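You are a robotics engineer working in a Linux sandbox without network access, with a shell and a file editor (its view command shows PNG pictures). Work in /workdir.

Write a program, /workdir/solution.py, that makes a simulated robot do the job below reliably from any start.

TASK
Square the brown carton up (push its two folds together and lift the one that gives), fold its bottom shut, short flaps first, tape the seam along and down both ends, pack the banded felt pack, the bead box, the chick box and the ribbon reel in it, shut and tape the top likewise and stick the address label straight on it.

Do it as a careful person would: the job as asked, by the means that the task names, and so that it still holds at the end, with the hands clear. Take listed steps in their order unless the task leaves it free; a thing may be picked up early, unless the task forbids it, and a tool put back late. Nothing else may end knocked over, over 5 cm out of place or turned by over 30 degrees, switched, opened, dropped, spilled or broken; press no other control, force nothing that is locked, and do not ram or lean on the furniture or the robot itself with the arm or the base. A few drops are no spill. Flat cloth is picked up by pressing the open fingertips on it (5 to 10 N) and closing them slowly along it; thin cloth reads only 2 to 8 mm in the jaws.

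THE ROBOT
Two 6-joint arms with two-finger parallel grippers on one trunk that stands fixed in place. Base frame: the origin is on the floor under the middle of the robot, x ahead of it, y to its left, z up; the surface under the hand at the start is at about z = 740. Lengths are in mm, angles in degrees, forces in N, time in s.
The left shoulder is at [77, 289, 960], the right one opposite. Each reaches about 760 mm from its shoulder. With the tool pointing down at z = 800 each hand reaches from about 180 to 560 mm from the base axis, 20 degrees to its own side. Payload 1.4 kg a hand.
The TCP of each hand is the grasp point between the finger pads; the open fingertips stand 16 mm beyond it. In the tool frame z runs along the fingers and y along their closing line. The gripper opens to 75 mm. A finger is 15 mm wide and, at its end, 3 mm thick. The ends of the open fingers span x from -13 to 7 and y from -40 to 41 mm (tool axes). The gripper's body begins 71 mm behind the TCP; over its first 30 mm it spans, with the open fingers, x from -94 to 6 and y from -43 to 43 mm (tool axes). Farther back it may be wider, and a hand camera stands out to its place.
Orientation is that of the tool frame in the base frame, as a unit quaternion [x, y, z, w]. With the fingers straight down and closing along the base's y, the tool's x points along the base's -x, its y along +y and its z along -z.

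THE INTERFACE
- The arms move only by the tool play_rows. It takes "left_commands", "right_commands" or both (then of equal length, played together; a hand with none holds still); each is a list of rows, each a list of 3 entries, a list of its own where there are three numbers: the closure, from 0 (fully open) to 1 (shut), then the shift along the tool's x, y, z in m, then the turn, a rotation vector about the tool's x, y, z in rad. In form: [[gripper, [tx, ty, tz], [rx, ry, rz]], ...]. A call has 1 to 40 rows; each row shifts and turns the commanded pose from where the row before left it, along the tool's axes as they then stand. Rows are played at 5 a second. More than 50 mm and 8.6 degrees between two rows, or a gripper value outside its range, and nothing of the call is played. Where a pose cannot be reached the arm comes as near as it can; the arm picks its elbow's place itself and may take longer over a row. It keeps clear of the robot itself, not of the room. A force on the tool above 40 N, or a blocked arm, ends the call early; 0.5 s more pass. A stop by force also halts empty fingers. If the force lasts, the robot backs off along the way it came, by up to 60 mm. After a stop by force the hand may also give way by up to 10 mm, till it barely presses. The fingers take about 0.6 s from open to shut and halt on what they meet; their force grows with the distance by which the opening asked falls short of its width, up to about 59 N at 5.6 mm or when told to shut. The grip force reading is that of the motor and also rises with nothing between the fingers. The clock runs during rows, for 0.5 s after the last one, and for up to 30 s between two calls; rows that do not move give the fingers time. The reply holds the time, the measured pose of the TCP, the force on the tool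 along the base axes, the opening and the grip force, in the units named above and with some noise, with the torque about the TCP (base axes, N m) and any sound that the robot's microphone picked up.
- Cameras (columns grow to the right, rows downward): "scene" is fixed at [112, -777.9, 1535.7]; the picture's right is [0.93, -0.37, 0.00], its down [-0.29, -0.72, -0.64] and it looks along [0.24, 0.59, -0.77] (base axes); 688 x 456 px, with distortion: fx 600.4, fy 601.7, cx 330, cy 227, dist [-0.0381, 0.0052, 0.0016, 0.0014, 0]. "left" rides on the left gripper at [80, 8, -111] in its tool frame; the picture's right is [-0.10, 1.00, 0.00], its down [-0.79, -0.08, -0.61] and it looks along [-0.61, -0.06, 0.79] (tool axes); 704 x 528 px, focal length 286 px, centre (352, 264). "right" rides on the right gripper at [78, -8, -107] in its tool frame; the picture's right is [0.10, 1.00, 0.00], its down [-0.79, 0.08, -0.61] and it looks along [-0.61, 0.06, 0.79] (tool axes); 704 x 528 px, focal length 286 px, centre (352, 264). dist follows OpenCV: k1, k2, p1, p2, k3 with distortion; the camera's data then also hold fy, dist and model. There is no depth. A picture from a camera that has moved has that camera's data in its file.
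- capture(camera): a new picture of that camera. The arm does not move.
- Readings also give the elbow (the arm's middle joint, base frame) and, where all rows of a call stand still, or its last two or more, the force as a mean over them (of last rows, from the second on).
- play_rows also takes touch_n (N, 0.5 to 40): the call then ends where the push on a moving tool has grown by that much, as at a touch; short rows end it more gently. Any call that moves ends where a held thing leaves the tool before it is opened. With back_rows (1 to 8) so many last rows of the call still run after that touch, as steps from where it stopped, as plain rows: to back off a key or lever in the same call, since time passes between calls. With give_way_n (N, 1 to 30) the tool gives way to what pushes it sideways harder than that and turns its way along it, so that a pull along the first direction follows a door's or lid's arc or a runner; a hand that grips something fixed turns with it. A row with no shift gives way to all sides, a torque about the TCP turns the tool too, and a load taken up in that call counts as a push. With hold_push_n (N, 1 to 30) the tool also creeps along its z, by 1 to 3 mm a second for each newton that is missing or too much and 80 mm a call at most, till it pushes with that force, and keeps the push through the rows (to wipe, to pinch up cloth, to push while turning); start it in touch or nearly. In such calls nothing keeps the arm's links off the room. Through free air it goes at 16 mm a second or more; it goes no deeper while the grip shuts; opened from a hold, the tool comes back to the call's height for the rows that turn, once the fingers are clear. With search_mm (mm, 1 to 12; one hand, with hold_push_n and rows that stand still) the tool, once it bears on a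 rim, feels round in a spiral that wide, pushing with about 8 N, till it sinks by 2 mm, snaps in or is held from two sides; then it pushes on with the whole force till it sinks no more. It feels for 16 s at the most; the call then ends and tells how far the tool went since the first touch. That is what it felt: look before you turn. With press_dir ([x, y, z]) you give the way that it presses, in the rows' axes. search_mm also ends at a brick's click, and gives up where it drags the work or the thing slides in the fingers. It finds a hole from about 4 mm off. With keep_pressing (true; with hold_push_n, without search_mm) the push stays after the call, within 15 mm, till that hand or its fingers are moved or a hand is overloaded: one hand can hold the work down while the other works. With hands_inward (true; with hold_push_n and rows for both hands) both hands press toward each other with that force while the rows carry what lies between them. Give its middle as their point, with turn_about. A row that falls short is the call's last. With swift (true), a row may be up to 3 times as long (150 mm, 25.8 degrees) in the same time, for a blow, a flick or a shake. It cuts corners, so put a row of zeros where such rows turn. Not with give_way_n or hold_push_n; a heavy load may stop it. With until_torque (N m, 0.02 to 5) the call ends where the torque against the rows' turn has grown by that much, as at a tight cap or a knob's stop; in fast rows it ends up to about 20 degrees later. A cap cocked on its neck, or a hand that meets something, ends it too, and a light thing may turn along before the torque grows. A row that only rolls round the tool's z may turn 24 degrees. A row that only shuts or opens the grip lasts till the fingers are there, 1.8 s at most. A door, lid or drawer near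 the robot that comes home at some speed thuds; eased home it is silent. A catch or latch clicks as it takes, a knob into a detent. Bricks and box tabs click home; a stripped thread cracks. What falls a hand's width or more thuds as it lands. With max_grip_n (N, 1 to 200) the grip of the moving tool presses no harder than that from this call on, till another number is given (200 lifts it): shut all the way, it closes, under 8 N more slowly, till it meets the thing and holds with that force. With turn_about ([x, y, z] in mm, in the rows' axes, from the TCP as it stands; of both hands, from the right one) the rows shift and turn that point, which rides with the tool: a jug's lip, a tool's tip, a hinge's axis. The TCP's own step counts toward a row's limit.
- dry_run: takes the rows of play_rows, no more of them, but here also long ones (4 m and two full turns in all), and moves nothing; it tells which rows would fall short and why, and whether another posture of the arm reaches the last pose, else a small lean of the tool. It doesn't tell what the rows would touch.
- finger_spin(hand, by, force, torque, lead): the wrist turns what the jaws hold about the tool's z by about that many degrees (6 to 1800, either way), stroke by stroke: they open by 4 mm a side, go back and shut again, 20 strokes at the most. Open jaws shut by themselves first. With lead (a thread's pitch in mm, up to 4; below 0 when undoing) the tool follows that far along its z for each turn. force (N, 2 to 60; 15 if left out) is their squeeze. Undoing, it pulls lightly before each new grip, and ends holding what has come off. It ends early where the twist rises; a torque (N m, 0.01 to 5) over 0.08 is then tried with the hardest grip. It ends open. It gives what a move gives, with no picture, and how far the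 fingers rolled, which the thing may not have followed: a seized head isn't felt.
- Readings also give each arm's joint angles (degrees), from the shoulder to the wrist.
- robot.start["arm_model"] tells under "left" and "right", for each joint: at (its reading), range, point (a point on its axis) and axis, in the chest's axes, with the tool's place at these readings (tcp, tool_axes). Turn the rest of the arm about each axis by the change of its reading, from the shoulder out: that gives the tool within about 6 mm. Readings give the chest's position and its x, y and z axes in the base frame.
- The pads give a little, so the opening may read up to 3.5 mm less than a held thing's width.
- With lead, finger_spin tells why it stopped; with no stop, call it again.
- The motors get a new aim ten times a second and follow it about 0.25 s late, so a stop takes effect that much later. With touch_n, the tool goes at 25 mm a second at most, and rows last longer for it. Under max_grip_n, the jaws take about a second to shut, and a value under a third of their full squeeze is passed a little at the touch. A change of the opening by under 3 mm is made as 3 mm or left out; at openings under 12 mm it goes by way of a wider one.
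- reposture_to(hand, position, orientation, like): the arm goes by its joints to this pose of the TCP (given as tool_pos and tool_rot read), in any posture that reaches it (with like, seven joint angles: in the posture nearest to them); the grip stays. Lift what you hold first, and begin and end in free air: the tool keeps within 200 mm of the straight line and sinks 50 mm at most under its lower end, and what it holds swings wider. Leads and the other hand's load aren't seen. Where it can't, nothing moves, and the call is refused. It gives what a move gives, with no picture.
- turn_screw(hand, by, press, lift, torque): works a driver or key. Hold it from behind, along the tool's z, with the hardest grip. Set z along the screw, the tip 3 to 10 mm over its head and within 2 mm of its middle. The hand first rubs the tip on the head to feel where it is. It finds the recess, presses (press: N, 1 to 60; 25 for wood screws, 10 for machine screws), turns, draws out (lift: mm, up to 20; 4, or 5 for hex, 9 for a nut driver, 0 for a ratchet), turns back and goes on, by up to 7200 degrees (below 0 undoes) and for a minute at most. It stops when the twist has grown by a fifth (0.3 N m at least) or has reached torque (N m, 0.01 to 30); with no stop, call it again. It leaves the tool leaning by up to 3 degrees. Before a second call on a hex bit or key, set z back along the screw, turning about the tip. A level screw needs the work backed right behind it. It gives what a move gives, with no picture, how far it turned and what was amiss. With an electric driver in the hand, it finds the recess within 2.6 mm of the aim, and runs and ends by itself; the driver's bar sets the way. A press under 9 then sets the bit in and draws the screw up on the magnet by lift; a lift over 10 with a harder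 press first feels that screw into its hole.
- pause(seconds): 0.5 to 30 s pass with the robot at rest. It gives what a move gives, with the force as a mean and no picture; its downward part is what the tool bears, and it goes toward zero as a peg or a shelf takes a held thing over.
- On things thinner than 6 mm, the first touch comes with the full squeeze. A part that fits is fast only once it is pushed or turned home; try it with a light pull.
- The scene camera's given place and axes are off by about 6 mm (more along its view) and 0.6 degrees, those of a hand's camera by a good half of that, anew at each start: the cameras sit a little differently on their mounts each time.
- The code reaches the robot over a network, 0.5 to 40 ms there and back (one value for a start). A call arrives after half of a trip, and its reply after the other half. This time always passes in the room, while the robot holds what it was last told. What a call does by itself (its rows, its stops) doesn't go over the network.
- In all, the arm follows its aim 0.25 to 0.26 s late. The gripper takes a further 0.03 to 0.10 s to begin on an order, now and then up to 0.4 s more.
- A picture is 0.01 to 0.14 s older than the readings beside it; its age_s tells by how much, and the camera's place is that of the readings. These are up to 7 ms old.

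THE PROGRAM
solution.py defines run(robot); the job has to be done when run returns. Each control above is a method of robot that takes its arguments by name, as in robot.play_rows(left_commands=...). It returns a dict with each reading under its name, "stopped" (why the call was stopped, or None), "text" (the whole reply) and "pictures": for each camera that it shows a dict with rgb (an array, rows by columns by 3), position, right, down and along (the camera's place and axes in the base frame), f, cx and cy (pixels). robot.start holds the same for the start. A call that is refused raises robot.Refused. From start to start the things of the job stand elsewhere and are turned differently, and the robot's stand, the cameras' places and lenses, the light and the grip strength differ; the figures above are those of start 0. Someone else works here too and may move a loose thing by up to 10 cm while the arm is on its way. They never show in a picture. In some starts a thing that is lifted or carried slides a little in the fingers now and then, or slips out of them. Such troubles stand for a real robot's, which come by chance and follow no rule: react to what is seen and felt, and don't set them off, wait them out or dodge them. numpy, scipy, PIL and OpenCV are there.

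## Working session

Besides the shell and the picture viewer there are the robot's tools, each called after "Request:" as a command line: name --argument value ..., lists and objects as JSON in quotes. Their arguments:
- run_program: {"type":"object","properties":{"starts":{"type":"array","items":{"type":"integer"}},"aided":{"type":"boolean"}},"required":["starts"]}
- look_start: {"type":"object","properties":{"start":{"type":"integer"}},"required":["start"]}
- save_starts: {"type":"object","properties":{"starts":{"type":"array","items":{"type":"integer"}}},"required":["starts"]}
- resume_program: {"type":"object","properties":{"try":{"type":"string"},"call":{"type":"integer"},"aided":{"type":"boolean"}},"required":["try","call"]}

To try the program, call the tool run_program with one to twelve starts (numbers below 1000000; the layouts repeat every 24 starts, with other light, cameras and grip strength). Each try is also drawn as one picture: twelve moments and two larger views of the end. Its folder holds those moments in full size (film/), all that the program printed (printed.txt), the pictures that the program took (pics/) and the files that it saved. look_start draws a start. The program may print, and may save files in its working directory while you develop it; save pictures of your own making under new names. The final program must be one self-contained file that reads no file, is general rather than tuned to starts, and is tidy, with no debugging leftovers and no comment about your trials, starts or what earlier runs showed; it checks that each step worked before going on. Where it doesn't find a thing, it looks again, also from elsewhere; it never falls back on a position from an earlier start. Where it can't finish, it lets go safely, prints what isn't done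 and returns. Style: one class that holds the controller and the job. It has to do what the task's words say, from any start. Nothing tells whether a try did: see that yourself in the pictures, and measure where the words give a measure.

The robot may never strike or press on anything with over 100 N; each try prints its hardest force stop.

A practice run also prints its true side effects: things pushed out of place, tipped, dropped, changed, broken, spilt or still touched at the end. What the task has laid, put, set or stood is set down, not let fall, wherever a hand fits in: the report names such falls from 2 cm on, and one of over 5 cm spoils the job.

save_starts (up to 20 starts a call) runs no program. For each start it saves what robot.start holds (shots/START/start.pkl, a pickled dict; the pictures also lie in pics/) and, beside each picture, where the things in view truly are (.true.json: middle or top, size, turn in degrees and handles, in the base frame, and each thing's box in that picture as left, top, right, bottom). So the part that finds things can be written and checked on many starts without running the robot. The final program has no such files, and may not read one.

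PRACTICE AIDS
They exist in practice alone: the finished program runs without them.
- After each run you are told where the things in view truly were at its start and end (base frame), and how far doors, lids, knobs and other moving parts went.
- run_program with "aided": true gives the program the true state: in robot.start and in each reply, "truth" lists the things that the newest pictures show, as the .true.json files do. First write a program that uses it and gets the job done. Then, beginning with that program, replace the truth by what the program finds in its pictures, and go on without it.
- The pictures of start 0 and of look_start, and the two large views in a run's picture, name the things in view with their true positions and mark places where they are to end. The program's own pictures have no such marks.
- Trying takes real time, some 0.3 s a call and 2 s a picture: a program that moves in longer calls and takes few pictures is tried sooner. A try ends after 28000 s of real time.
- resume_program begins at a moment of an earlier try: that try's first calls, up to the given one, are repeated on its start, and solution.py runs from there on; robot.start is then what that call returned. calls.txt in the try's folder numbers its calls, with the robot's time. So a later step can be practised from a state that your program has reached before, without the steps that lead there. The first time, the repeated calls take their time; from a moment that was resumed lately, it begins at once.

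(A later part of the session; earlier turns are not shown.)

```bash
cd /workdir; cat > tape_stats.py <<'E'
"tape_stats.py RUN : per taping pass: max joint give, side force, events"
import sys,re; sys.path.insert(0,'/workdir')
from x3 import *
for r in map(int,sys.argv[1:]):
  for d in sorted(glob.glob('/workdir/runs/%03d_start*'%r),key=lambda d:int(d.split('start')[1])):
    k=int(d.split('start')[1]); n=max(int(os.path.basename(f)[:-3]) for f in glob.glob(d+'/state/*.pk'))
    g=Dev(None,None,at=1); rows=[]; last=None
    def flush():
        if len(rows)>8:
            R=np.array([x[:9] for x in rows]); top=R[(R[:,3]>53)&(np.abs(R[:,1])<105)]
            ev=' '.join('%s@%.0f,%.0f'%(x[9].replace('rip','r').replace('snap','S').replace(', ',''),x[1],x[3]) for x in rows if 'snap' in x[9] or 'block' in x[9])
            edge=' '.join('%.0f,%.0f'%(x[1],x[3]) for x in rows if x[1]>95 and x[3]>40)
            if len(top): print(k,int(R[0,0]),'J4 %.1f J6 %.1f Fy %.1f Fx %.1f y %.0f'%(np.abs(top[:,4]).max(),np.abs(top[:,5]).max(),np.abs(top[:,7]).max(),np.abs(top[:,6]).max(),np.abs(top[:,2]).max()),'|',ev,'|',edge)
        rows.clear()
    for c in range(1,n+1):
        try: st=pickle.load(open(d+'/state/%d.pk'%c,'rb'))
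        except Exception: continue
        if not st['held']['right'] or st['held']['right'][0]!='gun' or st['box'] is None: flush(); continue
        g.__dict__.update(st); C,B=g.box; B=B*A(-1,-1,1); p,R=g.pose('right',None,g.gun_in_hand[0]); p=B.T@(p-C); rd=g.reading
        if abs(p[1])<20 and abs(p[0])<155 and p[2]<75:
            e=g.aim['right']-g.angles('right'); F=B.T@g.push('right',g.gun_in_hand[0])
            rows.append((c,*p,e[3],e[5],*F,str(rd.get('heard') or '')+(' blocked' if rd.get('stopped') else '')))
        else: flush()
    flush()
E
python3 tape_stats.py 105 107
```

```text
17 186 J4 5.8 J6 5.5 Fy 0.6 Fx 2.4 y 2 | S@111,-6 | 98,59 105,59 125,52 128,45 125,43 151,42 151,42 151,42
17 462 J4 5.2 J6 6.4 Fy 3.9 Fx 5.5 y 3 | Sr@-118,7 rSr@120,-3 S@121,-3 | 98,58 103,59 120,55 128,45 125,42 119,41
18 192 J4 5.0 J6 4.9 Fy 1.5 Fx 2.9 y 2 | Sr@-21,56 S@125,-5 | 98,57 103,59 124,51 133,47 124,42
18 263 J4 5.0 J6 3.9 Fy 1.8 Fx 2.0 y 4 | S@121,-6 | 101,58 120,52 133,46 120,43
21 171 J4 7.2 J6 6.5 Fy 5.7 Fx 6.9 y 17 |  | 99,58 109,59 109,59
21 231 J4 7.6 J6 7.1 Fy 5.1 Fx 6.4 y 11 |  | 95,57 100,58 111,59 112,59 99,58
21 291 J4 8.9 J6 7.9 Fy 5.8 Fx 7.1 y 14 |  | 99,57 107,58 107,58
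21 351 J4 8.8 J6 8.0 Fy 4.5 Fx 5.8 y 3 | S@113,-8 | 101,58 112,59 123,49 144,41 144,41 144,41
21 611 J4 12.0 J6 10.4 Fy 6.1 Fx 6.7 y 7 |  | 99,58 111,58 109,58
21 670 J4 12.2 J6 9.9 Fy 5.7 Fx 6.5 y 6 |  | 100,57 109,58 109,58
21 729 J4 10.9 J6 8.6 Fy 4.3 Fx 5.3 y 6 | rSr@122,-2 S@122,-4 | 102,59 119,56
22 198 J4 6.7 J6 6.4 Fy 3.1 Fx 4.1 y 3 | S@110,-8 | 97,56 101,58 116,53 121,41
22 467 J4 6.4 J6 4.9 Fy 4.4 Fx 5.1 y 3 | Sr@-117,7 Sr@120,6 Sr@120,-5 S@120,2 | 102,64 106,66 118,57 123,48 118,54 115,55 116,54
23 184 J4 5.1 J6 5.8 Fy 2.5 Fx 3.8 y 2 | S@122,-2 | 95,60 103,61 120,55 125,49 122,45 120,42
23 283 J4 6.3 J6 6.2 Fy 2.0 Fx 3.6 y 2 | S@122,-2 | 100,60 121,54 125,46 122,45 120,41
23 527 J4 7.3 J6 5.7 Fy 1.3 Fx 2.1 y 2 | Sr@-119,7 rSr@125,-0 S@125,0 | 95,61 104,62 122,57 129,48 125,48 123,44
15 216 J4 5.6 J6 6.3 Fy 3.0 Fx 4.1 y 3 | S@121,-4 | 97,59 103,60 119,59 127,46 125,41 119,42
19 171 J4 6.0 J6 6.2 Fy 1.8 Fx 3.4 y 2 | S@125,-6 | 97,55 104,57 120,57 129,44
19 463 J4 6.1 J6 7.4 Fy 4.0 Fx 5.1 y 2 | Sr@-118,9 rSr@121,-5 S@121,-6 | 97,55 103,56 119,56 128,40
20 205 J4 10.4 J6 9.7 Fy 6.2 Fx 7.5 y 8 | S@100,-5 | 98,60 104,62 119,40 111,41 135,45 135,46 136,46
20 466 J4 9.1 J6 8.9 Fy 4.1 Fx 5.7 y 5 | Sr@-119,9 rSr@113,0 rS@113,-4 | 98,61 109,63 127,44 136,42 137,42 137,42
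21 173 J4 6.7 J6 7.0 Fy 4.1 Fx 5.3 y 2 | S@112,-6 | 96,58 101,59 112,59 124,49 124,42 122,42 114,40 152,41 152,41 153,42
21 447 J4 9.5 J6 8.7 Fy 5.3 Fx 6.8 y 4 | Sr@-119,10 rSr@114,1 S@115,-4 | 96,59 101,59 110,60 128,48 123,40 121,40 150,40 150,41 150,41
48 170 J4 6.1 J6 6.2 Fy 3.3 Fx 4.6 y 2 | S@114,-4 | 101,60 119,59 127,45 123,44 116,40
48 497 J4 9.3 J6 7.7 Fy 3.5 Fx 5.2 y 3 | Sr@-120,10 rSr@123,-2 S@122,-2 | 100,61 122,56 126,40 123,44 121,43
49 148 J4 7.0 J6 6.5 Fy 2.5 Fx 4.3 y 3 | Sr@34,60 S@122,-4 | 95,59 103,59 123,51 125,47 122,45 120,43
49 219 J4 6.7 J6 5.9 Fy 1.7 Fx 3.3 y 3 | S@121,-4 | 104,61 124,52 126,45 123,43 120,43
49 511 J4 7.0 J6 6.1 Fy 2.7 Fx 4.1 y 6 | Sr@-113,10 Sr@131,-1 S@132,-3 | 103,62 111,63 130,57 136,46 132,48 130,43
50 162 J4 5.1 J6 5.2 Fy 1.9 Fx 4.0 y 2 | S@118,-4 | 104,59 122,55 126,48 123,46 120,43
50 466 J4 6.6 J6 6.3 Fy 1.7 Fx 3.4 y 3 | rSr@-121,-3 rSr@120,-2 S@121,-2 | 96,60 102,61 121,54 125,44 121,44 119,43
52 156 J4 7.8 J6 7.0 Fy 4.2 Fx 6.1 y 4 | S@130,55 S@126,-7 | 96,61 96,61 97,60 106,61 113,61 130,55 134,46 133,40 127,40
52 265 J4 7.8 J6 6.2 Fy 2.0 Fx 3.9 y 3 | S@124,-4 | 96,61 105,61 124,53 126,46 124,43 122,42
52 347 J4 7.0 J6 6.4 Fy 3.3 Fx 5.0 y 2 | Sr@-1,59 S@120,-4 | 102,61 117,54 122,47 119,45 117,42
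52 418 J4 7.3 J6 6.5 Fy 1.9 Fx 3.6 y 3 | S@123,-5 | 103,61 121,54 125,48 122,44 120,42
52 693 J4 9.3 J6 3.0 Fy 3.0 Fx 2.2 y 3 | SrSr@-120,-3 Sr@-120,7 r blocked@-3,60 | 
52 742 J4 7.2 J6 4.7 Fy 2.5 Fx 3.0 y 3 | Sr@-122,8 S@128,1 | 105,62 124,62 135,50 123,46 122,43
53 164 J4 6.8 J6 5.8 Fy 1.5 Fx 3.2 y 2 | S@122,-5 | 103,60 122,53 132,48 121,46 120,43
53 440 J4 4.9 J6 4.0 Fy 3.5 Fx 1.6 y 5 | Sr@-119,9 S@123,-1 | 97,62 104,63 125,63 139,52 122,47 121,43
54 194 J4 6.5 J6 7.9 Fy 4.9 Fx 6.7 y 3 | S@110,-6 | 101,60 109,61 124,51 123,42 121,40 113,40 140,42 140,42 140,42
54 487 J4 7.6 J6 8.8 Fy 5.8 Fx 7.2 y 3 | SrSrSr@-120,-2 rSr@116,-2 S@117,-4 | 99,60 109,61 122,53 124,40 122,41 115,41 149,41 149,41 149,41
```

```bash
cd /workdir; grep -n 'islice\|chain(' src/*.py | head; cp drv_all.py solution.py; (time python3 /tmp/m1.py 7) 2>&1 | tail -8
```

```text
src/10_geometry.py:7:from itertools import chain, islice
src/38_room.py:69:                name, chain(self.free_places(name, zones, STORE), self.free_places(name, [], STORE))), lambda: self.gap([name], zones) >= 8)
src/80_pack.py:83:                    return self.set_down(hand, chain([place], places))
src/80_pack.py:154:                self.move_thing(name, chain(self.handovers(name), self.free_places(name, [], WORK)))
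7 OK W [ 445. -115.] flat[375 -190 -67] bead[335 115 60] flat[370 -140 -96] felt[400 -40 5] bead[400 -40 -20] chick[400 -40 -20] t 798 cpu 61

real	1m2.124s
user	0m58.545s
sys	0m8.346s
```

```bash
cd /workdir; sed -i 's/from itertools import chain, islice/from itertools import chain/' src/10_geometry.py; python3 -c "import dev"
```

```text
(no output)
```

Request:
run_program --starts '[15,55,56,57,58,59,60,62,51,61,65,66]' --aided true

```text
start 15: the program ran to its end; ended at 1179 s after 633 calls; force stops 0; side effects: none; picture: runs/115_start15/film.png
truly, at the start (base frame, mm): brown carton middle [504.0, -326.0, 742.0], turned -101.0 degrees; banded felt pack middle [522.0, 56.0, 753.0], turned 160.0 degrees; brown carton inside top [463.0, -317.0, 818.0], turned -101.0 degrees; bead box middle [429.0, -54.0, 754.0], turned 8.0 degrees; chick box middle [573.0, -135.0, 757.0], turned 174.0 degrees; ribbon reel middle [362.0, 141.0, 752.0], turned 72.0 degrees; address label middle [652.0, 41.0, 815.0], turned -103.0 degrees; brown carton left bottom flap middle [430.0, -275.0, 748.0], turned to 0.0 degrees (shut 90.0, open 0.0); brown carton front bottom flap middle [419.0, -308.0, 742.0], turned to 0.0 degrees (shut 90.0, open 0.0); brown carton back bottom flap middle [390.0, -455.0, 751.0], turned to 0.0 degrees (shut 90.0, open 0.0); brown carton left wall middle [511.0, -291.0, 748.0], turned to 2.0 degrees (shut 90.0, open 0.0); brown carton back wall middle [474.0, -472.0, 751.0], turned to 178.0 degrees (shut 90.0, open 0.0); brown carton left top flap middle [592.0, -307.0, 748.0], turned to 0.0 degrees (shut 90.0, open 0.0); brown carton front top flap middle [589.0, -343.0, 742.0], turned to 0.0 degrees (shut 90.0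, open 0.0); brown carton back top flap middle [559.0, -490.0, 751.0], turned to 0.0 degrees (shut 90.0, open 0.0)
truly, at the end (base frame, mm): brown carton middle [380.0, -168.0, 790.0], turned 141.0 degrees; address label middle [405.0, -130.0, 840.0], turned -132.0 degrees; brown carton front top flap middle [404.0, -138.0, 838.0], turned to 90.3 degrees (shut 90.0, open 0.0); brown carton left top flap middle [485.0, -155.0, 834.0], turned to 90.0 degrees (shut 90.0, open 0.0); brown carton left wall middle [515.0, -179.0, 790.0], turned to 89.4 degrees (shut 90.0, open 0.0); brown carton back top flap middle [452.0, -77.0, 838.0], turned to 90.2 degrees (shut 90.0, open 0.0); brown carton right top flap middle [371.0, -61.0, 832.0], turned to 93.5 degrees (shut 90.0, open 0.0); brown carton right wall middle [342.0, -37.0, 790.0], turned to 89.4 degrees (shut 90.0, open 0.0)
truly, parts that move: brown carton left bottom flap turns from 90 (shut) to 0 (open) degrees: 0 at the start, 0 to 149.1 on the way, 89.7 at the end; brown carton front bottom flap turns from 90 (shut) to 0 (open) degrees: 0 at the start, -1 to 90.3 on the way, 90 at the end; brown carton back bottom flap turns from 90 (shut) to 0 (open) degrees: 0 at the start, -19.3 to 90.3 on the way, 90 at the end; brown carton left wall turns from 90 (shut) to 0 (open) degrees: 2 at the start, 2 to 135 on the way, 89.4 at the end; brown carton back wall turns from 90 (shut) to 0 (open) degrees: 178 at the start, 45 to 178 on the way, 90.6 at the end; brown carton left top flap turns from 90 (shut) to 0 (open) degrees: 0 at the start, -12.6 to 147 on the way, 90 at the end; brown carton front top flap turns from 90 (shut) to 0 (open) degrees: 0 at the start, -1.5 to 90.4 on the way, 90.3 at the end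; brown carton back top flap turns from 90 (shut) to 0 (open) degrees: 0 at the start, 0 to 90.3 on the way, 90.2 at the end

start 55: the program ran to its end; ended at 1043 s after 541 calls; force stops 0; side effects: none; picture: runs/115_start55/film.png
truly, at the start (base frame, mm): brown carton middle [371.0, -190.0, 742.0], turned -67.0 degrees; banded felt pack middle [409.0, 217.0, 753.0], turned 163.0 degrees; brown carton inside top [333.0, -206.0, 818.0], turned -67.0 degrees; bead box middle [338.0, 60.0, 754.0], turned -82.0 degrees; chick box middle [555.0, 160.0, 757.0], turned -20.0 degrees; ribbon reel middle [438.0, 53.0, 752.0], turned 87.0 degrees; address label middle [630.0, 37.0, 815.0], turned -92.0 degrees; brown carton left wall middle [358.0, -157.0, 748.0], turned to 2.0 degrees (shut 90.0, open 0.0); brown carton left bottom flap middle [282.0, -189.0, 748.0], turned to 0.0 degrees (shut 90.0, open 0.0); brown carton front bottom flap middle [292.0, -223.0, 742.0], turned to 0.0 degrees (shut 90.0, open 0.0); brown carton left top flap middle [434.0, -125.0, 748.0], turned to 0.0 degrees (shut 90.0, open 0.0); brown carton front top flap middle [451.0, -156.0, 742.0], turned to 0.0 degrees (shut 90.0, open 0.0); brown carton back wall middle [430.0, -328.0, 751.0], turned to 178.0 degrees (shut 90.0, open 0.0); brown carton back bottom flap middle [350.0, -361.0, 751.0], turned to 0.0 degrees (shut 90.0, open 0.0); brown carton back top flap middle [509.0, -294.0, 751.0], turned to 0.0 degrees (shut 90.0, open 0.0); brown carton right bottom flap middle [368.0, -392.0, 744.0], turned to -0.0 degrees (shut 90.0, open 0.0)
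truly, at the end (base frame, mm): brown carton middle [396.0, -179.0, 790.0], turned 144.0 degrees; address label middle [425.0, -138.0, 840.0], turned -126.0 degrees; brown carton front top flap middle [419.0, -148.0, 838.0], turned to 90.2 degrees (shut 90.0, open 0.0); red tape gun middle [485.0, -523.0, 769.0], turned 2.0 degrees; brown carton left top flap middle [500.0, -161.0, 834.0], turned to 89.9 degrees (shut 90.0, open 0.0); brown carton left wall middle [531.0, -183.0, 790.0], turned to 89.4 degrees (shut 90.0, open 0.0); brown carton right top flap middle [382.0, -73.0, 832.0], turned to 93.4 degrees (shut 90.0, open 0.0); brown carton back top flap middle [464.0, -85.0, 838.0], turned to 89.9 degrees (shut 90.0, open 0.0); brown carton right wall middle [351.0, -50.0, 790.0], turned to 89.4 degrees (shut 90.0, open 0.0)
truly, parts that move: brown carton left wall turns from 90 (shut) to 0 (open) degrees: 2 at the start, 2 to 135 on the way, 89.4 at the end; brown carton left bottom flap turns from 90 (shut) to 0 (open) degrees: 0 at the start, -0.1 to 148.1 on the way, 89.7 at the end; brown carton front bottom flap turns from 90 (shut) to 0 (open) degrees: 0 at the start, -2.4 to 90 on the way, 89.9 at the end; brown carton left top flap turns from 90 (shut) to 0 (open) degrees: 0 at the start, -12.5 to 145.2 on the way, 89.9 at the end; brown carton front top flap turns from 90 (shut) to 0 (open) degrees: 0 at the start, -1.9 to 90.4 on the way, 90.2 at the end; brown carton back wall turns from 90 (shut) to 0 (open) degrees: 178 at the start, 45 to 178 on the way, 90.6 at the end; brown carton back bottom flap turns from 90 (shut) to 0 (open) degrees: 0 at the start, -17.2 to 90.3 on the way, 89.9 at the end; brown carton back top flap turns from 90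 (shut) to 0 (open) degrees: 0 at the start, -0.5 to 90.1 on the way, 89.9 at the end

start 56: the program ran to its end; ended at 1430 s after 732 calls; force stops 0; side effects: none; picture: runs/115_start56/film.png
truly, at the start (base frame, mm): banded felt pack middle [285.0, 208.0, 753.0], turned 165.0 degrees; brown carton inside top [351.0, -241.0, 818.0], turned -116.0 degrees; bead box middle [245.0, 56.0, 754.0], turned -61.0 degrees; chick box middle [441.0, 57.0, 757.0], turned -123.0 degrees; ribbon reel middle [299.0, -43.0, 752.0], turned 27.0 degrees; address label middle [562.0, 138.0, 815.0], turned -115.0 degrees; brown carton left bottom flap middle [331.0, -192.0, 748.0], turned to 0.0 degrees (shut 90.0, open 0.0); brown carton front bottom flap middle [312.0, -222.0, 742.0], turned to 0.0 degrees (shut 90.0, open 0.0); brown carton left wall middle [405.0, -229.0, 748.0], turned to 2.0 degrees (shut 90.0, open 0.0); brown carton back bottom flap middle [245.0, -356.0, 751.0], turned to 0.0 degrees (shut 90.0, open 0.0); brown carton left top flap middle [479.0, -265.0, 748.0], turned to 0.0 degrees (shut 90.0, open 0.0); brown carton front top flap middle [466.0, -299.0, 742.0], turned to 0.0 degrees (shut 90.0, open 0.0); brown carton back wall middle [322.0, -394.0, 751.0], turned to 178.0 degrees (shut 90.0, open 0.0); brown carton right bottom flap middle [233.0, -389.0, 744.0], turned to -0.0 degrees (shut 90.0, open 0.0); brown carton right wall middle [307.0, -426.0, 744.0], turned to 2.0 degrees (shut 90.0, open 0.0); brown carton back top flap middle [400.0, -433.0, 751.0], turned to 0.0 degrees (shut 90.0, open 0.0)
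truly, at the end (base frame, mm): brown carton middle [399.0, -181.0, 790.0], turned 145.0 degrees; address label middle [569.0, 134.0, 815.0], turned -120.0 degrees; brown carton back top flap middle [467.0, -88.0, 838.0], turned to 89.8 degrees (shut 90.0, open 0.0); brown carton right top flap middle [383.0, -77.0, 833.0], turned to 91.8 degrees (shut 90.0, open 0.0); brown carton front top flap middle [421.0, -150.0, 838.0], turned to 90.2 degrees (shut 90.0, open 0.0); brown carton back wall middle [489.0, -57.0, 790.0], turned to 89.0 degrees (shut 90.0, open 0.0); brown carton left top flap middle [505.0, -161.0, 834.0], turned to 89.9 degrees (shut 90.0, open 0.0); brown carton right wall middle [353.0, -54.0, 790.0], turned to 91.0 degrees (shut 90.0, open 0.0); brown carton left wall middle [535.0, -183.0, 790.0], turned to 91.0 degrees (shut 90.0, open 0.0); brown carton back bottom flap middle [467.0, -88.0, 742.0], turned to 89.9 degrees (shut 90.0, open 0.0); label feeder middle [586.0, 127.0, 777.0], turned -115.0 degrees; leaflet middle [768.0, -295.0, 873.0], turned -92.0 degrees; red tape gun middle [460.0, -590.0, 769.0], turned 8.0 degrees; tissue paper ream middle [778.0, 140.0, 755.0], turned -87.0 degrees
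truly, parts that move: brown carton left bottom flap turns from 90 (shut) to 0 (open) degrees: 0 at the start, -0.4 to 146.6 on the way, 89.7 at the end; brown carton front bottom flap turns from 90 (shut) to 0 (open) degrees: 0 at the start, -1.5 to 90.3 on the way, 89.9 at the end; brown carton left wall turns from 90 (shut) to 0 (open) degrees: 2 at the start, 2 to 135 on the way, 91 at the end; brown carton back bottom flap turns from 90 (shut) to 0 (open) degrees: 0 at the start, -19 to 90.3 on the way, 89.9 at the end; brown carton left top flap turns from 90 (shut) to 0 (open) degrees: 0 at the start, -14.5 to 146 on the way, 89.9 at the end; brown carton front top flap turns from 90 (shut) to 0 (open) degrees: 0 at the start, 0 to 90.4 on the way, 90.2 at the end; brown carton back wall turns from 90 (shut) to 0 (open) degrees: 178 at the start, 45 to 178 on the way, 89 at the end; brown carton right bottom flap turns from 90 (shut) to 0 (open) degrees: -0 at the start, -0 to 146.8 on the way, 89.7 at the end

start 57: the program ran to its end; ended at 1181 s after 597 calls; force stops 0; side effects: none; picture: runs/115_start57/film.png
truly, at the start (base frame, mm): brown carton middle [424.0, -143.0, 742.0], turned -112.0 degrees; banded felt pack middle [430.0, 159.0, 753.0], turned 39.0 degrees; brown carton inside top [385.0, -127.0, 818.0], turned -112.0 degrees; bead box middle [307.0, 66.0, 754.0], turned 129.0 degrees; chick box middle [303.0, 190.0, 757.0], turned 21.0 degrees; ribbon reel middle [516.0, 45.0, 752.0], turned 161.0 degrees; address label middle [556.0, 169.0, 815.0], turned -101.0 degrees; brown carton front bottom flap middle [344.0, -110.0, 742.0], turned to 0.0 degrees (shut 90.0, open 0.0); brown carton left bottom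 flap middle [361.0, -79.0, 748.0], turned to 0.0 degrees (shut 90.0, open 0.0); brown carton back bottom flap middle [288.0, -249.0, 751.0], turned to 0.0 degrees (shut 90.0, open 0.0); brown carton left wall middle [437.0, -110.0, 748.0], turned to 2.0 degrees (shut 90.0, open 0.0); brown carton back wall middle [368.0, -282.0, 751.0], turned to 178.0 degrees (shut 90.0, open 0.0); brown carton right bottom flap middle [279.0, -284.0, 744.0], turned to -0.0 degrees (shut 90.0, open 0.0); brown carton right wall middle [355.0, -314.0, 744.0], turned to 2.0 degrees (shut 90.0, open 0.0); brown carton left top flap middle [514.0, -141.0, 748.0], turned to 0.0 degrees (shut 90.0, open 0.0); brown carton front top flap middle [504.0, -175.0, 742.0], turned to 0.0 degrees (shut 90.0, open 0.0)
truly, at the end (base frame, mm): brown carton middle [391.0, -177.0, 790.0], turned 138.0 degrees; address label middle [425.0, -139.0, 840.0], turned -130.0 degrees; brown carton front top flap middle [416.0, -149.0, 838.0], turned to 90.2 degrees (shut 90.0, open 0.0); red tape gun middle [480.0, -514.0, 769.0], turned 25.0 degrees; brown carton left top flap middle [494.0, -168.0, 834.0], turned to 89.9 degrees (shut 90.0, open 0.0); brown carton left wall middle [524.0, -193.0, 790.0], turned to 88.1 degrees (shut 90.0, open 0.0); brown carton back top flap middle [464.0, -88.0, 838.0], turned to 90.1 degrees (shut 90.0, open 0.0); brown carton right top flap middle [386.0, -68.0, 833.0], turned to 91.3 degrees (shut 90.0, open 0.0); brown carton right wall middle [357.0, -44.0, 790.0], turned to 88.1 degrees (shut 90.0, open 0.0); label feeder middle [582.0, 164.0, 777.0], turned -101.0 degrees; brown carton back wall middle [490.0, -60.0, 790.0], turned to 91.9 degrees (shut 90.0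, open 0.0)
truly, parts that move: brown carton front bottom flap turns from 90 (shut) to 0 (open) degrees: 0 at the start, -2.2 to 90.3 on the way, 89.9 at the end; brown carton left bottom flap turns from 90 (shut) to 0 (open) degrees: 0 at the start, 0 to 147.7 on the way, 89.7 at the end; brown carton back bottom flap turns from 90 (shut) to 0 (open) degrees: 0 at the start, -17.1 to 90.2 on the way, 89.9 at the end; brown carton left wall turns from 90 (shut) to 0 (open) degrees: 2 at the start, 2 to 135 on the way, 88.1 at the end; brown carton back wall turns from 90 (shut) to 0 (open) degrees: 178 at the start, 45 to 178 on the way, 91.9 at the end; brown carton right bottom flap turns from 90 (shut) to 0 (open) degrees: -0 at the start, -0 to 145 on the way, 89.7 at the end; brown carton right wall turns from 90 (shut) to 0 (open) degrees: 2 at the start, 2 to 135 on the way, 88.1 at the end; brown carton left top flap turns from 90 (shut) to 0 (open) degrees: 0 at the start, -13.4 to 147.8 on the way, 89.9 at the end

start 58: the program ran to its end; ended at 397 s after 197 calls; force stops 0; side effects: none; picture: runs/115_start58/film.png
truly, at the start (base frame, mm): brown carton middle [374.0, -277.0, 742.0], turned -98.0 degrees; banded felt pack middle [258.0, 103.0, 753.0], turned -178.0 degrees; brown carton inside top [333.0, -271.0, 818.0], turned -98.0 degrees; bead box middle [517.0, -132.0, 754.0], turned 26.0 degrees; chick box middle [393.0, -88.0, 757.0], turned -112.0 degrees; ribbon reel middle [366.0, 30.0, 752.0], turned -42.0 degrees; address label middle [488.0, 5.0, 815.0], turned -90.0 degrees; brown carton back wall middle [354.0, -425.0, 751.0], turned to 178.0 degrees (shut 90.0, open 0.0); brown carton back bottom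 flap middle [269.0, -414.0, 751.0], turned to 0.0 degrees (shut 90.0, open 0.0); brown carton left wall middle [379.0, -242.0, 748.0], turned to 2.0 degrees (shut 90.0, open 0.0); brown carton front bottom flap middle [289.0, -265.0, 742.0], turned to 0.0 degrees (shut 90.0, open 0.0); brown carton right wall middle [350.0, -460.0, 744.0], turned to 2.0 degrees (shut 90.0, open 0.0); brown carton back top flap middle [440.0, -437.0, 751.0], turned to 0.0 degrees (shut 90.0, open 0.0); brown carton left bottom flap middle [297.0, -231.0, 748.0], turned to 0.0 degrees (shut 90.0, open 0.0); brown carton right bottom flap middle [268.0, -449.0, 744.0], turned to -0.0 degrees (shut 90.0, open 0.0); brown carton front top flap middle [460.0, -288.0, 742.0], turned to 0.0 degrees (shut 90.0, open 0.0)
truly, at the end (base frame, mm): brown carton middle [365.0, -278.0, 742.0], turned -82.0 degrees; banded felt pack middle [258.0, 103.0, 753.0], turned -178.0 degrees; brown carton inside top [323.0, -283.0, 818.0], turned -82.0 degrees; bead box middle [377.0, 140.0, 754.0], turned 89.0 degrees; chick box middle [482.0, 167.0, 757.0], turned -90.0 degrees; ribbon reel middle [241.0, -13.0, 752.0], turned -94.0 degrees; address label middle [504.0, 22.0, 815.0], turned -109.0 degrees; brown carton back wall middle [385.0, -417.0, 798.0], turned to 159.5 degrees (shut 90.0, open 0.0); brown carton back bottom flap middle [299.0, -429.0, 798.0], turned to 0.3 degrees (shut 90.0, open 0.0); label feeder middle [514.0, 5.0, 777.0], turned -90.0 degrees; brown carton back top flap middle [470.0, -404.0, 798.0], turned to 0.5 degrees (shut 90.0, open 0.0); brown carton right bottom flap middle [309.0, -468.0, 768.0], turned to 0.0 degrees (shut 90.0, open 0.0); brown carton right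 wall middle [391.0, -457.0, 768.0], turned to 20.5 degrees (shut 90.0, open 0.0); brown carton right top flap middle [472.0, -445.0, 768.0], turned to -0.1 degrees (shut 90.0, open 0.0); brown carton left wall middle [360.0, -238.0, 772.0], turned to 20.5 degrees (shut 90.0, open 0.0); brown carton left bottom flap middle [278.0, -249.0, 772.0], turned to 0.2 degrees (shut 90.0, open 0.0)
truly, parts that move: brown carton back wall turns from 90 (shut) to 0 (open) degrees: 178 at the start, 155.4 to 178 on the way, 159.5 at the end; brown carton back bottom flap turns from 90 (shut) to 0 (open) degrees: 0 at the start, 0 to 0.4 on the way, 0.3 at the end; brown carton left wall turns from 90 (shut) to 0 (open) degrees: 2 at the start, 2 to 24.6 on the way, 20.5 at the end; brown carton front bottom flap turns from 90 (shut) to 0 (open) degrees: 0 at the start, 0 to 0 on the way, 0 at the end; brown carton right wall turns from 90 (shut) to 0 (open) degrees: 2 at the start, 2 to 24.6 on the way, 20.5 at the end; brown carton back top flap turns from 90 (shut) to 0 (open) degrees: 0 at the start, 0 to 0.7 on the way, 0.5 at the end; brown carton left bottom flap turns from 90 (shut) to 0 (open) degrees: 0 at the start, 0 to 0.4 on the way, 0.2 at the end; brown carton right bottom flap turns from 90 (shut) to 0 (open) degrees: -0 at the start, -0 to 0.1 on the way, 0 at the end

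start 59: the program ran to its end; ended at 1208 s after 609 calls; force stops 0; side effects: none; picture: runs/115_start59/film.png
truly, at the start (base frame, mm): brown carton middle [440.0, -248.0, 742.0], turned -7.0 degrees; banded felt pack middle [520.0, 158.0, 753.0], turned -119.0 degrees; brown carton inside top [435.0, -290.0, 818.0], turned -7.0 degrees; bead box middle [511.0, 28.0, 754.0], turned -23.0 degrees; chick box middle [663.0, -40.0, 757.0], turned 34.0 degrees; ribbon reel middle [353.0, 76.0, 752.0], turned -89.0 degrees; address label middle [654.0, 144.0, 815.0], turned -93.0 degrees; brown carton left bottom flap middle [396.0, -326.0, 748.0], turned to 0.0 degrees (shut 90.0, open 0.0); brown carton left wall middle [405.0, -244.0, 748.0], turned to 2.0 degrees (shut 90.0, open 0.0); brown carton front bottom flap middle [430.0, -334.0, 742.0], turned to 0.0 degrees (shut 90.0, open 0.0); brown carton left top flap middle [414.0, -162.0, 748.0], turned to 0.0 degrees (shut 90.0, open 0.0); brown carton front top flap middle [450.0, -162.0, 742.0], turned to 0.0 degrees (shut 90.0, open 0.0); brown carton back bottom flap middle [579.0, -351.0, 751.0], turned to 0.0 degrees (shut 90.0, open 0.0); brown carton back wall middle [589.0, -265.0, 751.0], turned to 178.0 degrees (shut 90.0, open 0.0); brown carton back top flap middle [599.0, -179.0, 751.0], turned to 0.0 degrees (shut 90.0, open 0.0); red tape gun middle [570.0, -484.0, 769.0], turned 7.0 degrees
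truly, at the end (base frame, mm): brown carton middle [383.0, -174.0, 790.0], turned 138.0 degrees; address label middle [415.0, -140.0, 840.0], turned -132.0 degrees; brown carton front top flap middle [409.0, -146.0, 838.0], turned to 90.3 degrees (shut 90.0, open 0.0); brown carton left top flap middle [489.0, -166.0, 833.0], turned to 92.1 degrees (shut 90.0, open 0.0); brown carton left wall middle [518.0, -191.0, 790.0], turned to 89.7 degrees (shut 90.0, open 0.0); red tape gun middle [572.0, -482.0, 769.0], turned 7.0 degrees; brown carton back top flap middle [460.0, -87.0, 838.0], turned to 90.1 degrees (shut 90.0, open 0.0); brown carton right top flap middle [379.0, -67.0, 834.0], turned to 90.0 degrees (shut 90.0, open 0.0)
truly, parts that move: brown carton left bottom flap turns from 90 (shut) to 0 (open) degrees: 0 at the start, -0.3 to 146.7 on the way, 89.7 at the end; brown carton left wall turns from 90 (shut) to 0 (open) degrees: 2 at the start, 2 to 135 on the way, 89.7 at the end; brown carton front bottom flap turns from 90 (shut) to 0 (open) degrees: 0 at the start, -1.7 to 90.3 on the way, 89.9 at the end; brown carton left top flap turns from 90 (shut) to 0 (open) degrees: 0 at the start, -13 to 151.8 on the way, 92.1 at the end; brown carton front top flap turns from 90 (shut) to 0 (open) degrees: 0 at the start, 0 to 90.4 on the way, 90.3 at the end; brown carton back bottom flap turns from 90 (shut) to 0 (open) degrees: 0 at the start, -18.5 to 90.2 on the way, 89.9 at the end; brown carton back wall turns from 90 (shut) to 0 (open) degrees: 178 at the start, 45 to 178 on the way, 90.3 at the end; brown carton back top flap turns from 90 (shut) to 0 (open) degrees: 0 at the start, -0.1 to 90.3 on the way, 90.1 at the end

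start 60: the program ran to its end; ended at 1275 s after 655 calls; force stops 0; side effects: none; picture: runs/115_start60/film.png
truly, at the start (base frame, mm): banded felt pack middle [359.0, 135.0, 753.0], turned -78.0 degrees; brown carton inside top [393.0, -225.0, 818.0], turned -99.0 degrees; bead box middle [245.0, -118.0, 754.0], turned 112.0 degrees; chick box middle [207.0, 32.0, 757.0], turned 64.0 degrees; ribbon reel middle [374.0, -50.0, 752.0], turned 134.0 degrees; address label middle [467.0, 25.0, 815.0], turned -89.0 degrees; brown carton back bottom flap middle [325.0, -366.0, 751.0], turned to 0.0 degrees (shut 90.0, open 0.0); brown carton front bottom flap middle [349.0, -218.0, 742.0], turned to 0.0 degrees (shut 90.0, open 0.0); label feeder middle [493.0, 25.0, 777.0], turned -89.0 degrees; brown carton left bottom flap middle [358.0, -184.0, 748.0], turned to 0.0 degrees (shut 90.0, open 0.0); brown carton right bottom flap middle [323.0, -401.0, 744.0], turned to -0.0 degrees (shut 90.0, open 0.0); brown carton back wall middle [410.0, -380.0, 751.0], turned to 178.0 degrees (shut 90.0, open 0.0); brown carton left wall middle [440.0, -197.0, 748.0], turned to 2.0 degrees (shut 90.0, open 0.0); brown carton right wall middle [405.0, -414.0, 744.0], turned to 2.0 degrees (shut 90.0, open 0.0); brown carton back top flap middle [495.0, -393.0, 751.0], turned to 0.0 degrees (shut 90.0, open 0.0); brown carton front top flap middle [519.0, -245.0, 742.0], turned to 0.0 degrees (shut 90.0, open 0.0)
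truly, at the end (base frame, mm): brown carton middle [376.0, -215.0, 790.0], turned 140.0 degrees; address label middle [410.0, -178.0, 840.0], turned -131.0 degrees; brown carton front top flap middle [400.0, -186.0, 838.0], turned to 90.3 degrees (shut 90.0, open 0.0); brown carton left top flap middle [482.0, -204.0, 834.0], turned to 90.6 degrees (shut 90.0, open 0.0); brown carton left wall middle [511.0, -229.0, 790.0], turned to 90.3 degrees (shut 90.0, open 0.0); brown carton back top flap middle [451.0, -128.0, 838.0], turned to 90.1 degrees (shut 90.0, open 0.0); brown carton right top flap middle [369.0, -109.0, 832.0], turned to 92.8 degrees (shut 90.0, open 0.0); brown carton front bottom flap middle [400.0, -186.0, 742.0], turned to 89.9 degrees (shut 90.0, open 0.0); red tape gun middle [387.0, -672.0, 769.0], turned 10.0 degrees; brown carton right wall middle [341.0, -84.0, 790.0], turned to 90.3 degrees (shut 90.0, open 0.0); brown carton back wall middle [476.0, -98.0, 790.0], turned to 89.7 degrees (shut 90.0, open 0.0); brown carton right bottom flap middle [369.0, -109.0, 746.0], turned to 89.7 degrees (shut 90.0, open 0.0); leaflet middle [706.0, -342.0, 873.0], turned -96.0 degrees
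truly, parts that move: brown carton back bottom flap turns from 90 (shut) to 0 (open) degrees: 0 at the start, -16.8 to 90.2 on the way, 89.9 at the end; brown carton front bottom flap turns from 90 (shut) to 0 (open) degrees: 0 at the start, -2 to 90.3 on the way, 89.9 at the end; brown carton left bottom flap turns from 90 (shut) to 0 (open) degrees: 0 at the start, -1.1 to 149 on the way, 89.7 at the end; brown carton right bottom flap turns from 90 (shut) to 0 (open) degrees: -0 at the start, -0 to 148.8 on the way, 89.7 at the end; brown carton back wall turns from 90 (shut) to 0 (open) degrees: 178 at the start, 45 to 178 on the way, 89.7 at the end; brown carton left wall turns from 90 (shut) to 0 (open) degrees: 2 at the start, 2 to 135 on the way, 90.3 at the end; brown carton right wall turns from 90 (shut) to 0 (open) degrees: 2 at the start, 2 to 135 on the way, 90.3 at the end; brown carton back top flap turns from 90 (shut) to 0 (open) degrees: 0 at the start, -0.7 to 90.3 on the way, 90.1 at the end

start 62: the program ran to its end; ended at 1128 s after 588 calls; force stops 0; side effects: none; picture: runs/115_start62/film.png
truly, at the start (base frame, mm): brown carton middle [448.0, -254.0, 742.0], turned -96.0 degrees; banded felt pack middle [545.0, 8.0, 753.0], turned -87.0 degrees; brown carton inside top [406.0, -250.0, 818.0], turned -96.0 degrees; bead box middle [583.0, 121.0, 754.0], turned 19.0 degrees; chick box middle [466.0, 107.0, 757.0], turned 8.0 degrees; ribbon reel middle [367.0, 96.0, 752.0], turned 146.0 degrees; address label middle [638.0, 5.0, 815.0], turned -90.0 degrees; brown carton left bottom flap middle [369.0, -211.0, 748.0], turned to 0.0 degrees (shut 90.0, open 0.0); brown carton front bottom flap middle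 [362.0, -245.0, 742.0], turned to 0.0 degrees (shut 90.0, open 0.0); brown carton left wall middle [451.0, -219.0, 748.0], turned to 2.0 degrees (shut 90.0, open 0.0); brown carton back bottom flap middle [347.0, -394.0, 751.0], turned to 0.0 degrees (shut 90.0, open 0.0); brown carton left top flap middle [533.0, -227.0, 748.0], turned to 0.0 degrees (shut 90.0, open 0.0); brown carton back wall middle [433.0, -403.0, 751.0], turned to 178.0 degrees (shut 90.0, open 0.0); brown carton front top flap middle [533.0, -262.0, 742.0], turned to 0.0 degrees (shut 90.0, open 0.0); brown carton back top flap middle [519.0, -411.0, 751.0], turned to 0.0 degrees (shut 90.0, open 0.0); label feeder middle [664.0, 5.0, 777.0], turned -90.0 degrees
truly, at the end (base frame, mm): brown carton middle [384.0, -168.0, 790.0], turned 139.0 degrees; address label middle [414.0, -124.0, 840.0], turned -130.0 degrees; brown carton front top flap middle [409.0, -139.0, 838.0], turned to 90.2 degrees (shut 90.0, open 0.0); brown carton left top flap middle [486.0, -157.0, 834.0], turned to 89.9 degrees (shut 90.0, open 0.0); brown carton left wall middle [516.0, -181.0, 790.0], turned to 87.5 degrees (shut 90.0, open 0.0); brown carton back top flap middle [454.0, -76.0, 838.0], turned to 89.9 degrees (shut 90.0, open 0.0); brown carton right top flap middle [377.0, -58.0, 833.0], turned to 91.9 degrees (shut 90.0, open 0.0); red tape gun middle [508.0, -673.0, 769.0], turned 5.0 degrees; brown carton right wall middle [347.0, -35.0, 790.0], turned to 87.5 degrees (shut 90.0, open 0.0)
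truly, parts that move: brown carton left bottom flap turns from 90 (shut) to 0 (open) degrees: 0 at the start, -1.2 to 148.4 on the way, 89.7 at the end; brown carton front bottom flap turns from 90 (shut) to 0 (open) degrees: 0 at the start, -3 to 90.3 on the way, 89.9 at the end; brown carton left wall turns from 90 (shut) to 0 (open) degrees: 2 at the start, 2 to 135 on the way, 87.5 at the end; brown carton back bottom flap turns from 90 (shut) to 0 (open) degrees: 0 at the start, -19.1 to 90.1 on the way, 89.9 at the end; brown carton left top flap turns from 90 (shut) to 0 (open) degrees: 0 at the start, -13.1 to 147.8 on the way, 89.9 at the end; brown carton back wall turns from 90 (shut) to 0 (open) degrees: 178 at the start, 45 to 178 on the way, 92.5 at the end; brown carton front top flap turns from 90 (shut) to 0 (open) degrees: 0 at the start, -2.1 to 90.3 on the way, 90.2 at the end; brown carton back top flap turns from 90 (shut) to 0 (open) degrees: 0 at the start, 0 to 90.1 on the way, 89.9 at the end

start 51: the program ran to its end; ended at 912 s after 471 calls; force stops 0; side effects: none; picture: runs/115_start51/film.png
truly, at the start (base frame, mm): banded felt pack middle [374.0, 183.0, 753.0], turned 85.0 degrees; brown carton inside top [409.0, -212.0, 818.0], turned -178.0 degrees; bead box middle [194.0, 177.0, 754.0], turned 4.0 degrees; chick box middle [331.0, -30.0, 757.0], turned 91.0 degrees; ribbon reel middle [252.0, -7.0, 752.0], turned 90.0 degrees; address label middle [488.0, 55.0, 815.0], turned -90.0 degrees; brown carton back wall middle [260.0, -258.0, 751.0], turned to 178.0 degrees (shut 90.0, open 0.0); brown carton back bottom flap middle [258.0, -172.0, 751.0], turned to 0.0 degrees (shut 90.0, open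 0.0); brown carton back top flap middle [263.0, -344.0, 751.0], turned to 0.0 degrees (shut 90.0, open 0.0); brown carton left wall middle [445.0, -253.0, 748.0], turned to 2.0 degrees (shut 90.0, open 0.0); brown carton front bottom flap middle [408.0, -167.0, 742.0], turned to 0.0 degrees (shut 90.0, open 0.0); brown carton front top flap middle [413.0, -340.0, 742.0], turned to 0.0 degrees (shut 90.0, open 0.0); brown carton left bottom flap middle [443.0, -170.0, 748.0], turned to 0.0 degrees (shut 90.0, open 0.0); brown carton left top flap middle [448.0, -335.0, 748.0], turned to 0.0 degrees (shut 90.0, open 0.0); label feeder middle [514.0, 55.0, 777.0], turned -90.0 degrees; red tape gun middle [367.0, -623.0, 769.0], turned 5.0 degrees
truly, at the end (base frame, mm): brown carton middle [395.0, -342.0, 790.0], turned 171.0 degrees; banded felt pack middle [326.0, 170.0, 766.0], turned 103.0 degrees; brown carton inside top [407.0, -266.0, 748.0], turned 171.0 degrees; bead box middle [194.0, 177.0, 754.0], turned 4.0 degrees; chick box middle [486.0, 218.0, 757.0], turned -90.0 degrees; ribbon reel middle [252.0, -7.0, 752.0], turned 90.0 degrees; address label middle [488.0, 55.0, 815.0], turned -90.0 degrees; brown carton back top flap middle [420.0, -191.0, 876.0], turned to 1.0 degrees (shut 90.0, open 0.0); brown carton front top flap middle [395.0, -342.0, 876.0], turned to 0.9 degrees (shut 90.0, open 0.0); brown carton left top flap middle [517.0, -284.0, 872.0], turned to 1.5 degrees (shut 90.0, open 0.0); brown carton right top flap middle [298.0, -249.0, 872.0], turned to 1.2 degrees (shut 90.0, open 0.0); brown carton back wall middle [420.0, -190.0, 790.0], turned to 89.7 degrees (shut 90.0, open 0.0); brown carton right wall middle [297.0, -249.0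, 790.0], turned to 90.3 degrees (shut 90.0, open 0.0); brown carton back bottom flap middle [414.0, -228.0, 742.0], turned to 89.9 degrees (shut 90.0, open 0.0); brown carton left wall middle [518.0, -284.0, 790.0], turned to 90.3 degrees (shut 90.0, open 0.0); brown carton right bottom flap middle [335.0, -255.0, 746.0], turned to 89.9 degrees (shut 90.0, open 0.0)
truly, parts that move: brown carton back wall turns from 90 (shut) to 0 (open) degrees: 178 at the start, 45 to 178 on the way, 89.7 at the end; brown carton back bottom flap turns from 90 (shut) to 0 (open) degrees: 0 at the start, -18.9 to 90.1 on the way, 89.9 at the end; brown carton back top flap turns from 90 (shut) to 0 (open) degrees: 0 at the start, 0 to 2.1 on the way, 1 at the end; brown carton left wall turns from 90 (shut) to 0 (open) degrees: 2 at the start, 2 to 135 on the way, 90.3 at the end; brown carton front bottom flap turns from 90 (shut) to 0 (open) degrees: 0 at the start, -2.6 to 90.3 on the way, 90.2 at the end; brown carton front top flap turns from 90 (shut) to 0 (open) degrees: 0 at the start, 0 to 1.4 on the way, 0.9 at the end; brown carton left bottom flap turns from 90 (shut) to 0 (open) degrees: 0 at the start, 0 to 146.6 on the way, 89.9 at the end; brown carton left top flap turns from 90 (shut) to 0 (open) degrees: 0 at the start, -13 to 1.8 on the way, 1.5 at the end

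start 61: the program ran to its end; ended at 1041 s after 540 calls; force stops 0; side effects: none; picture: runs/115_start61/film.png
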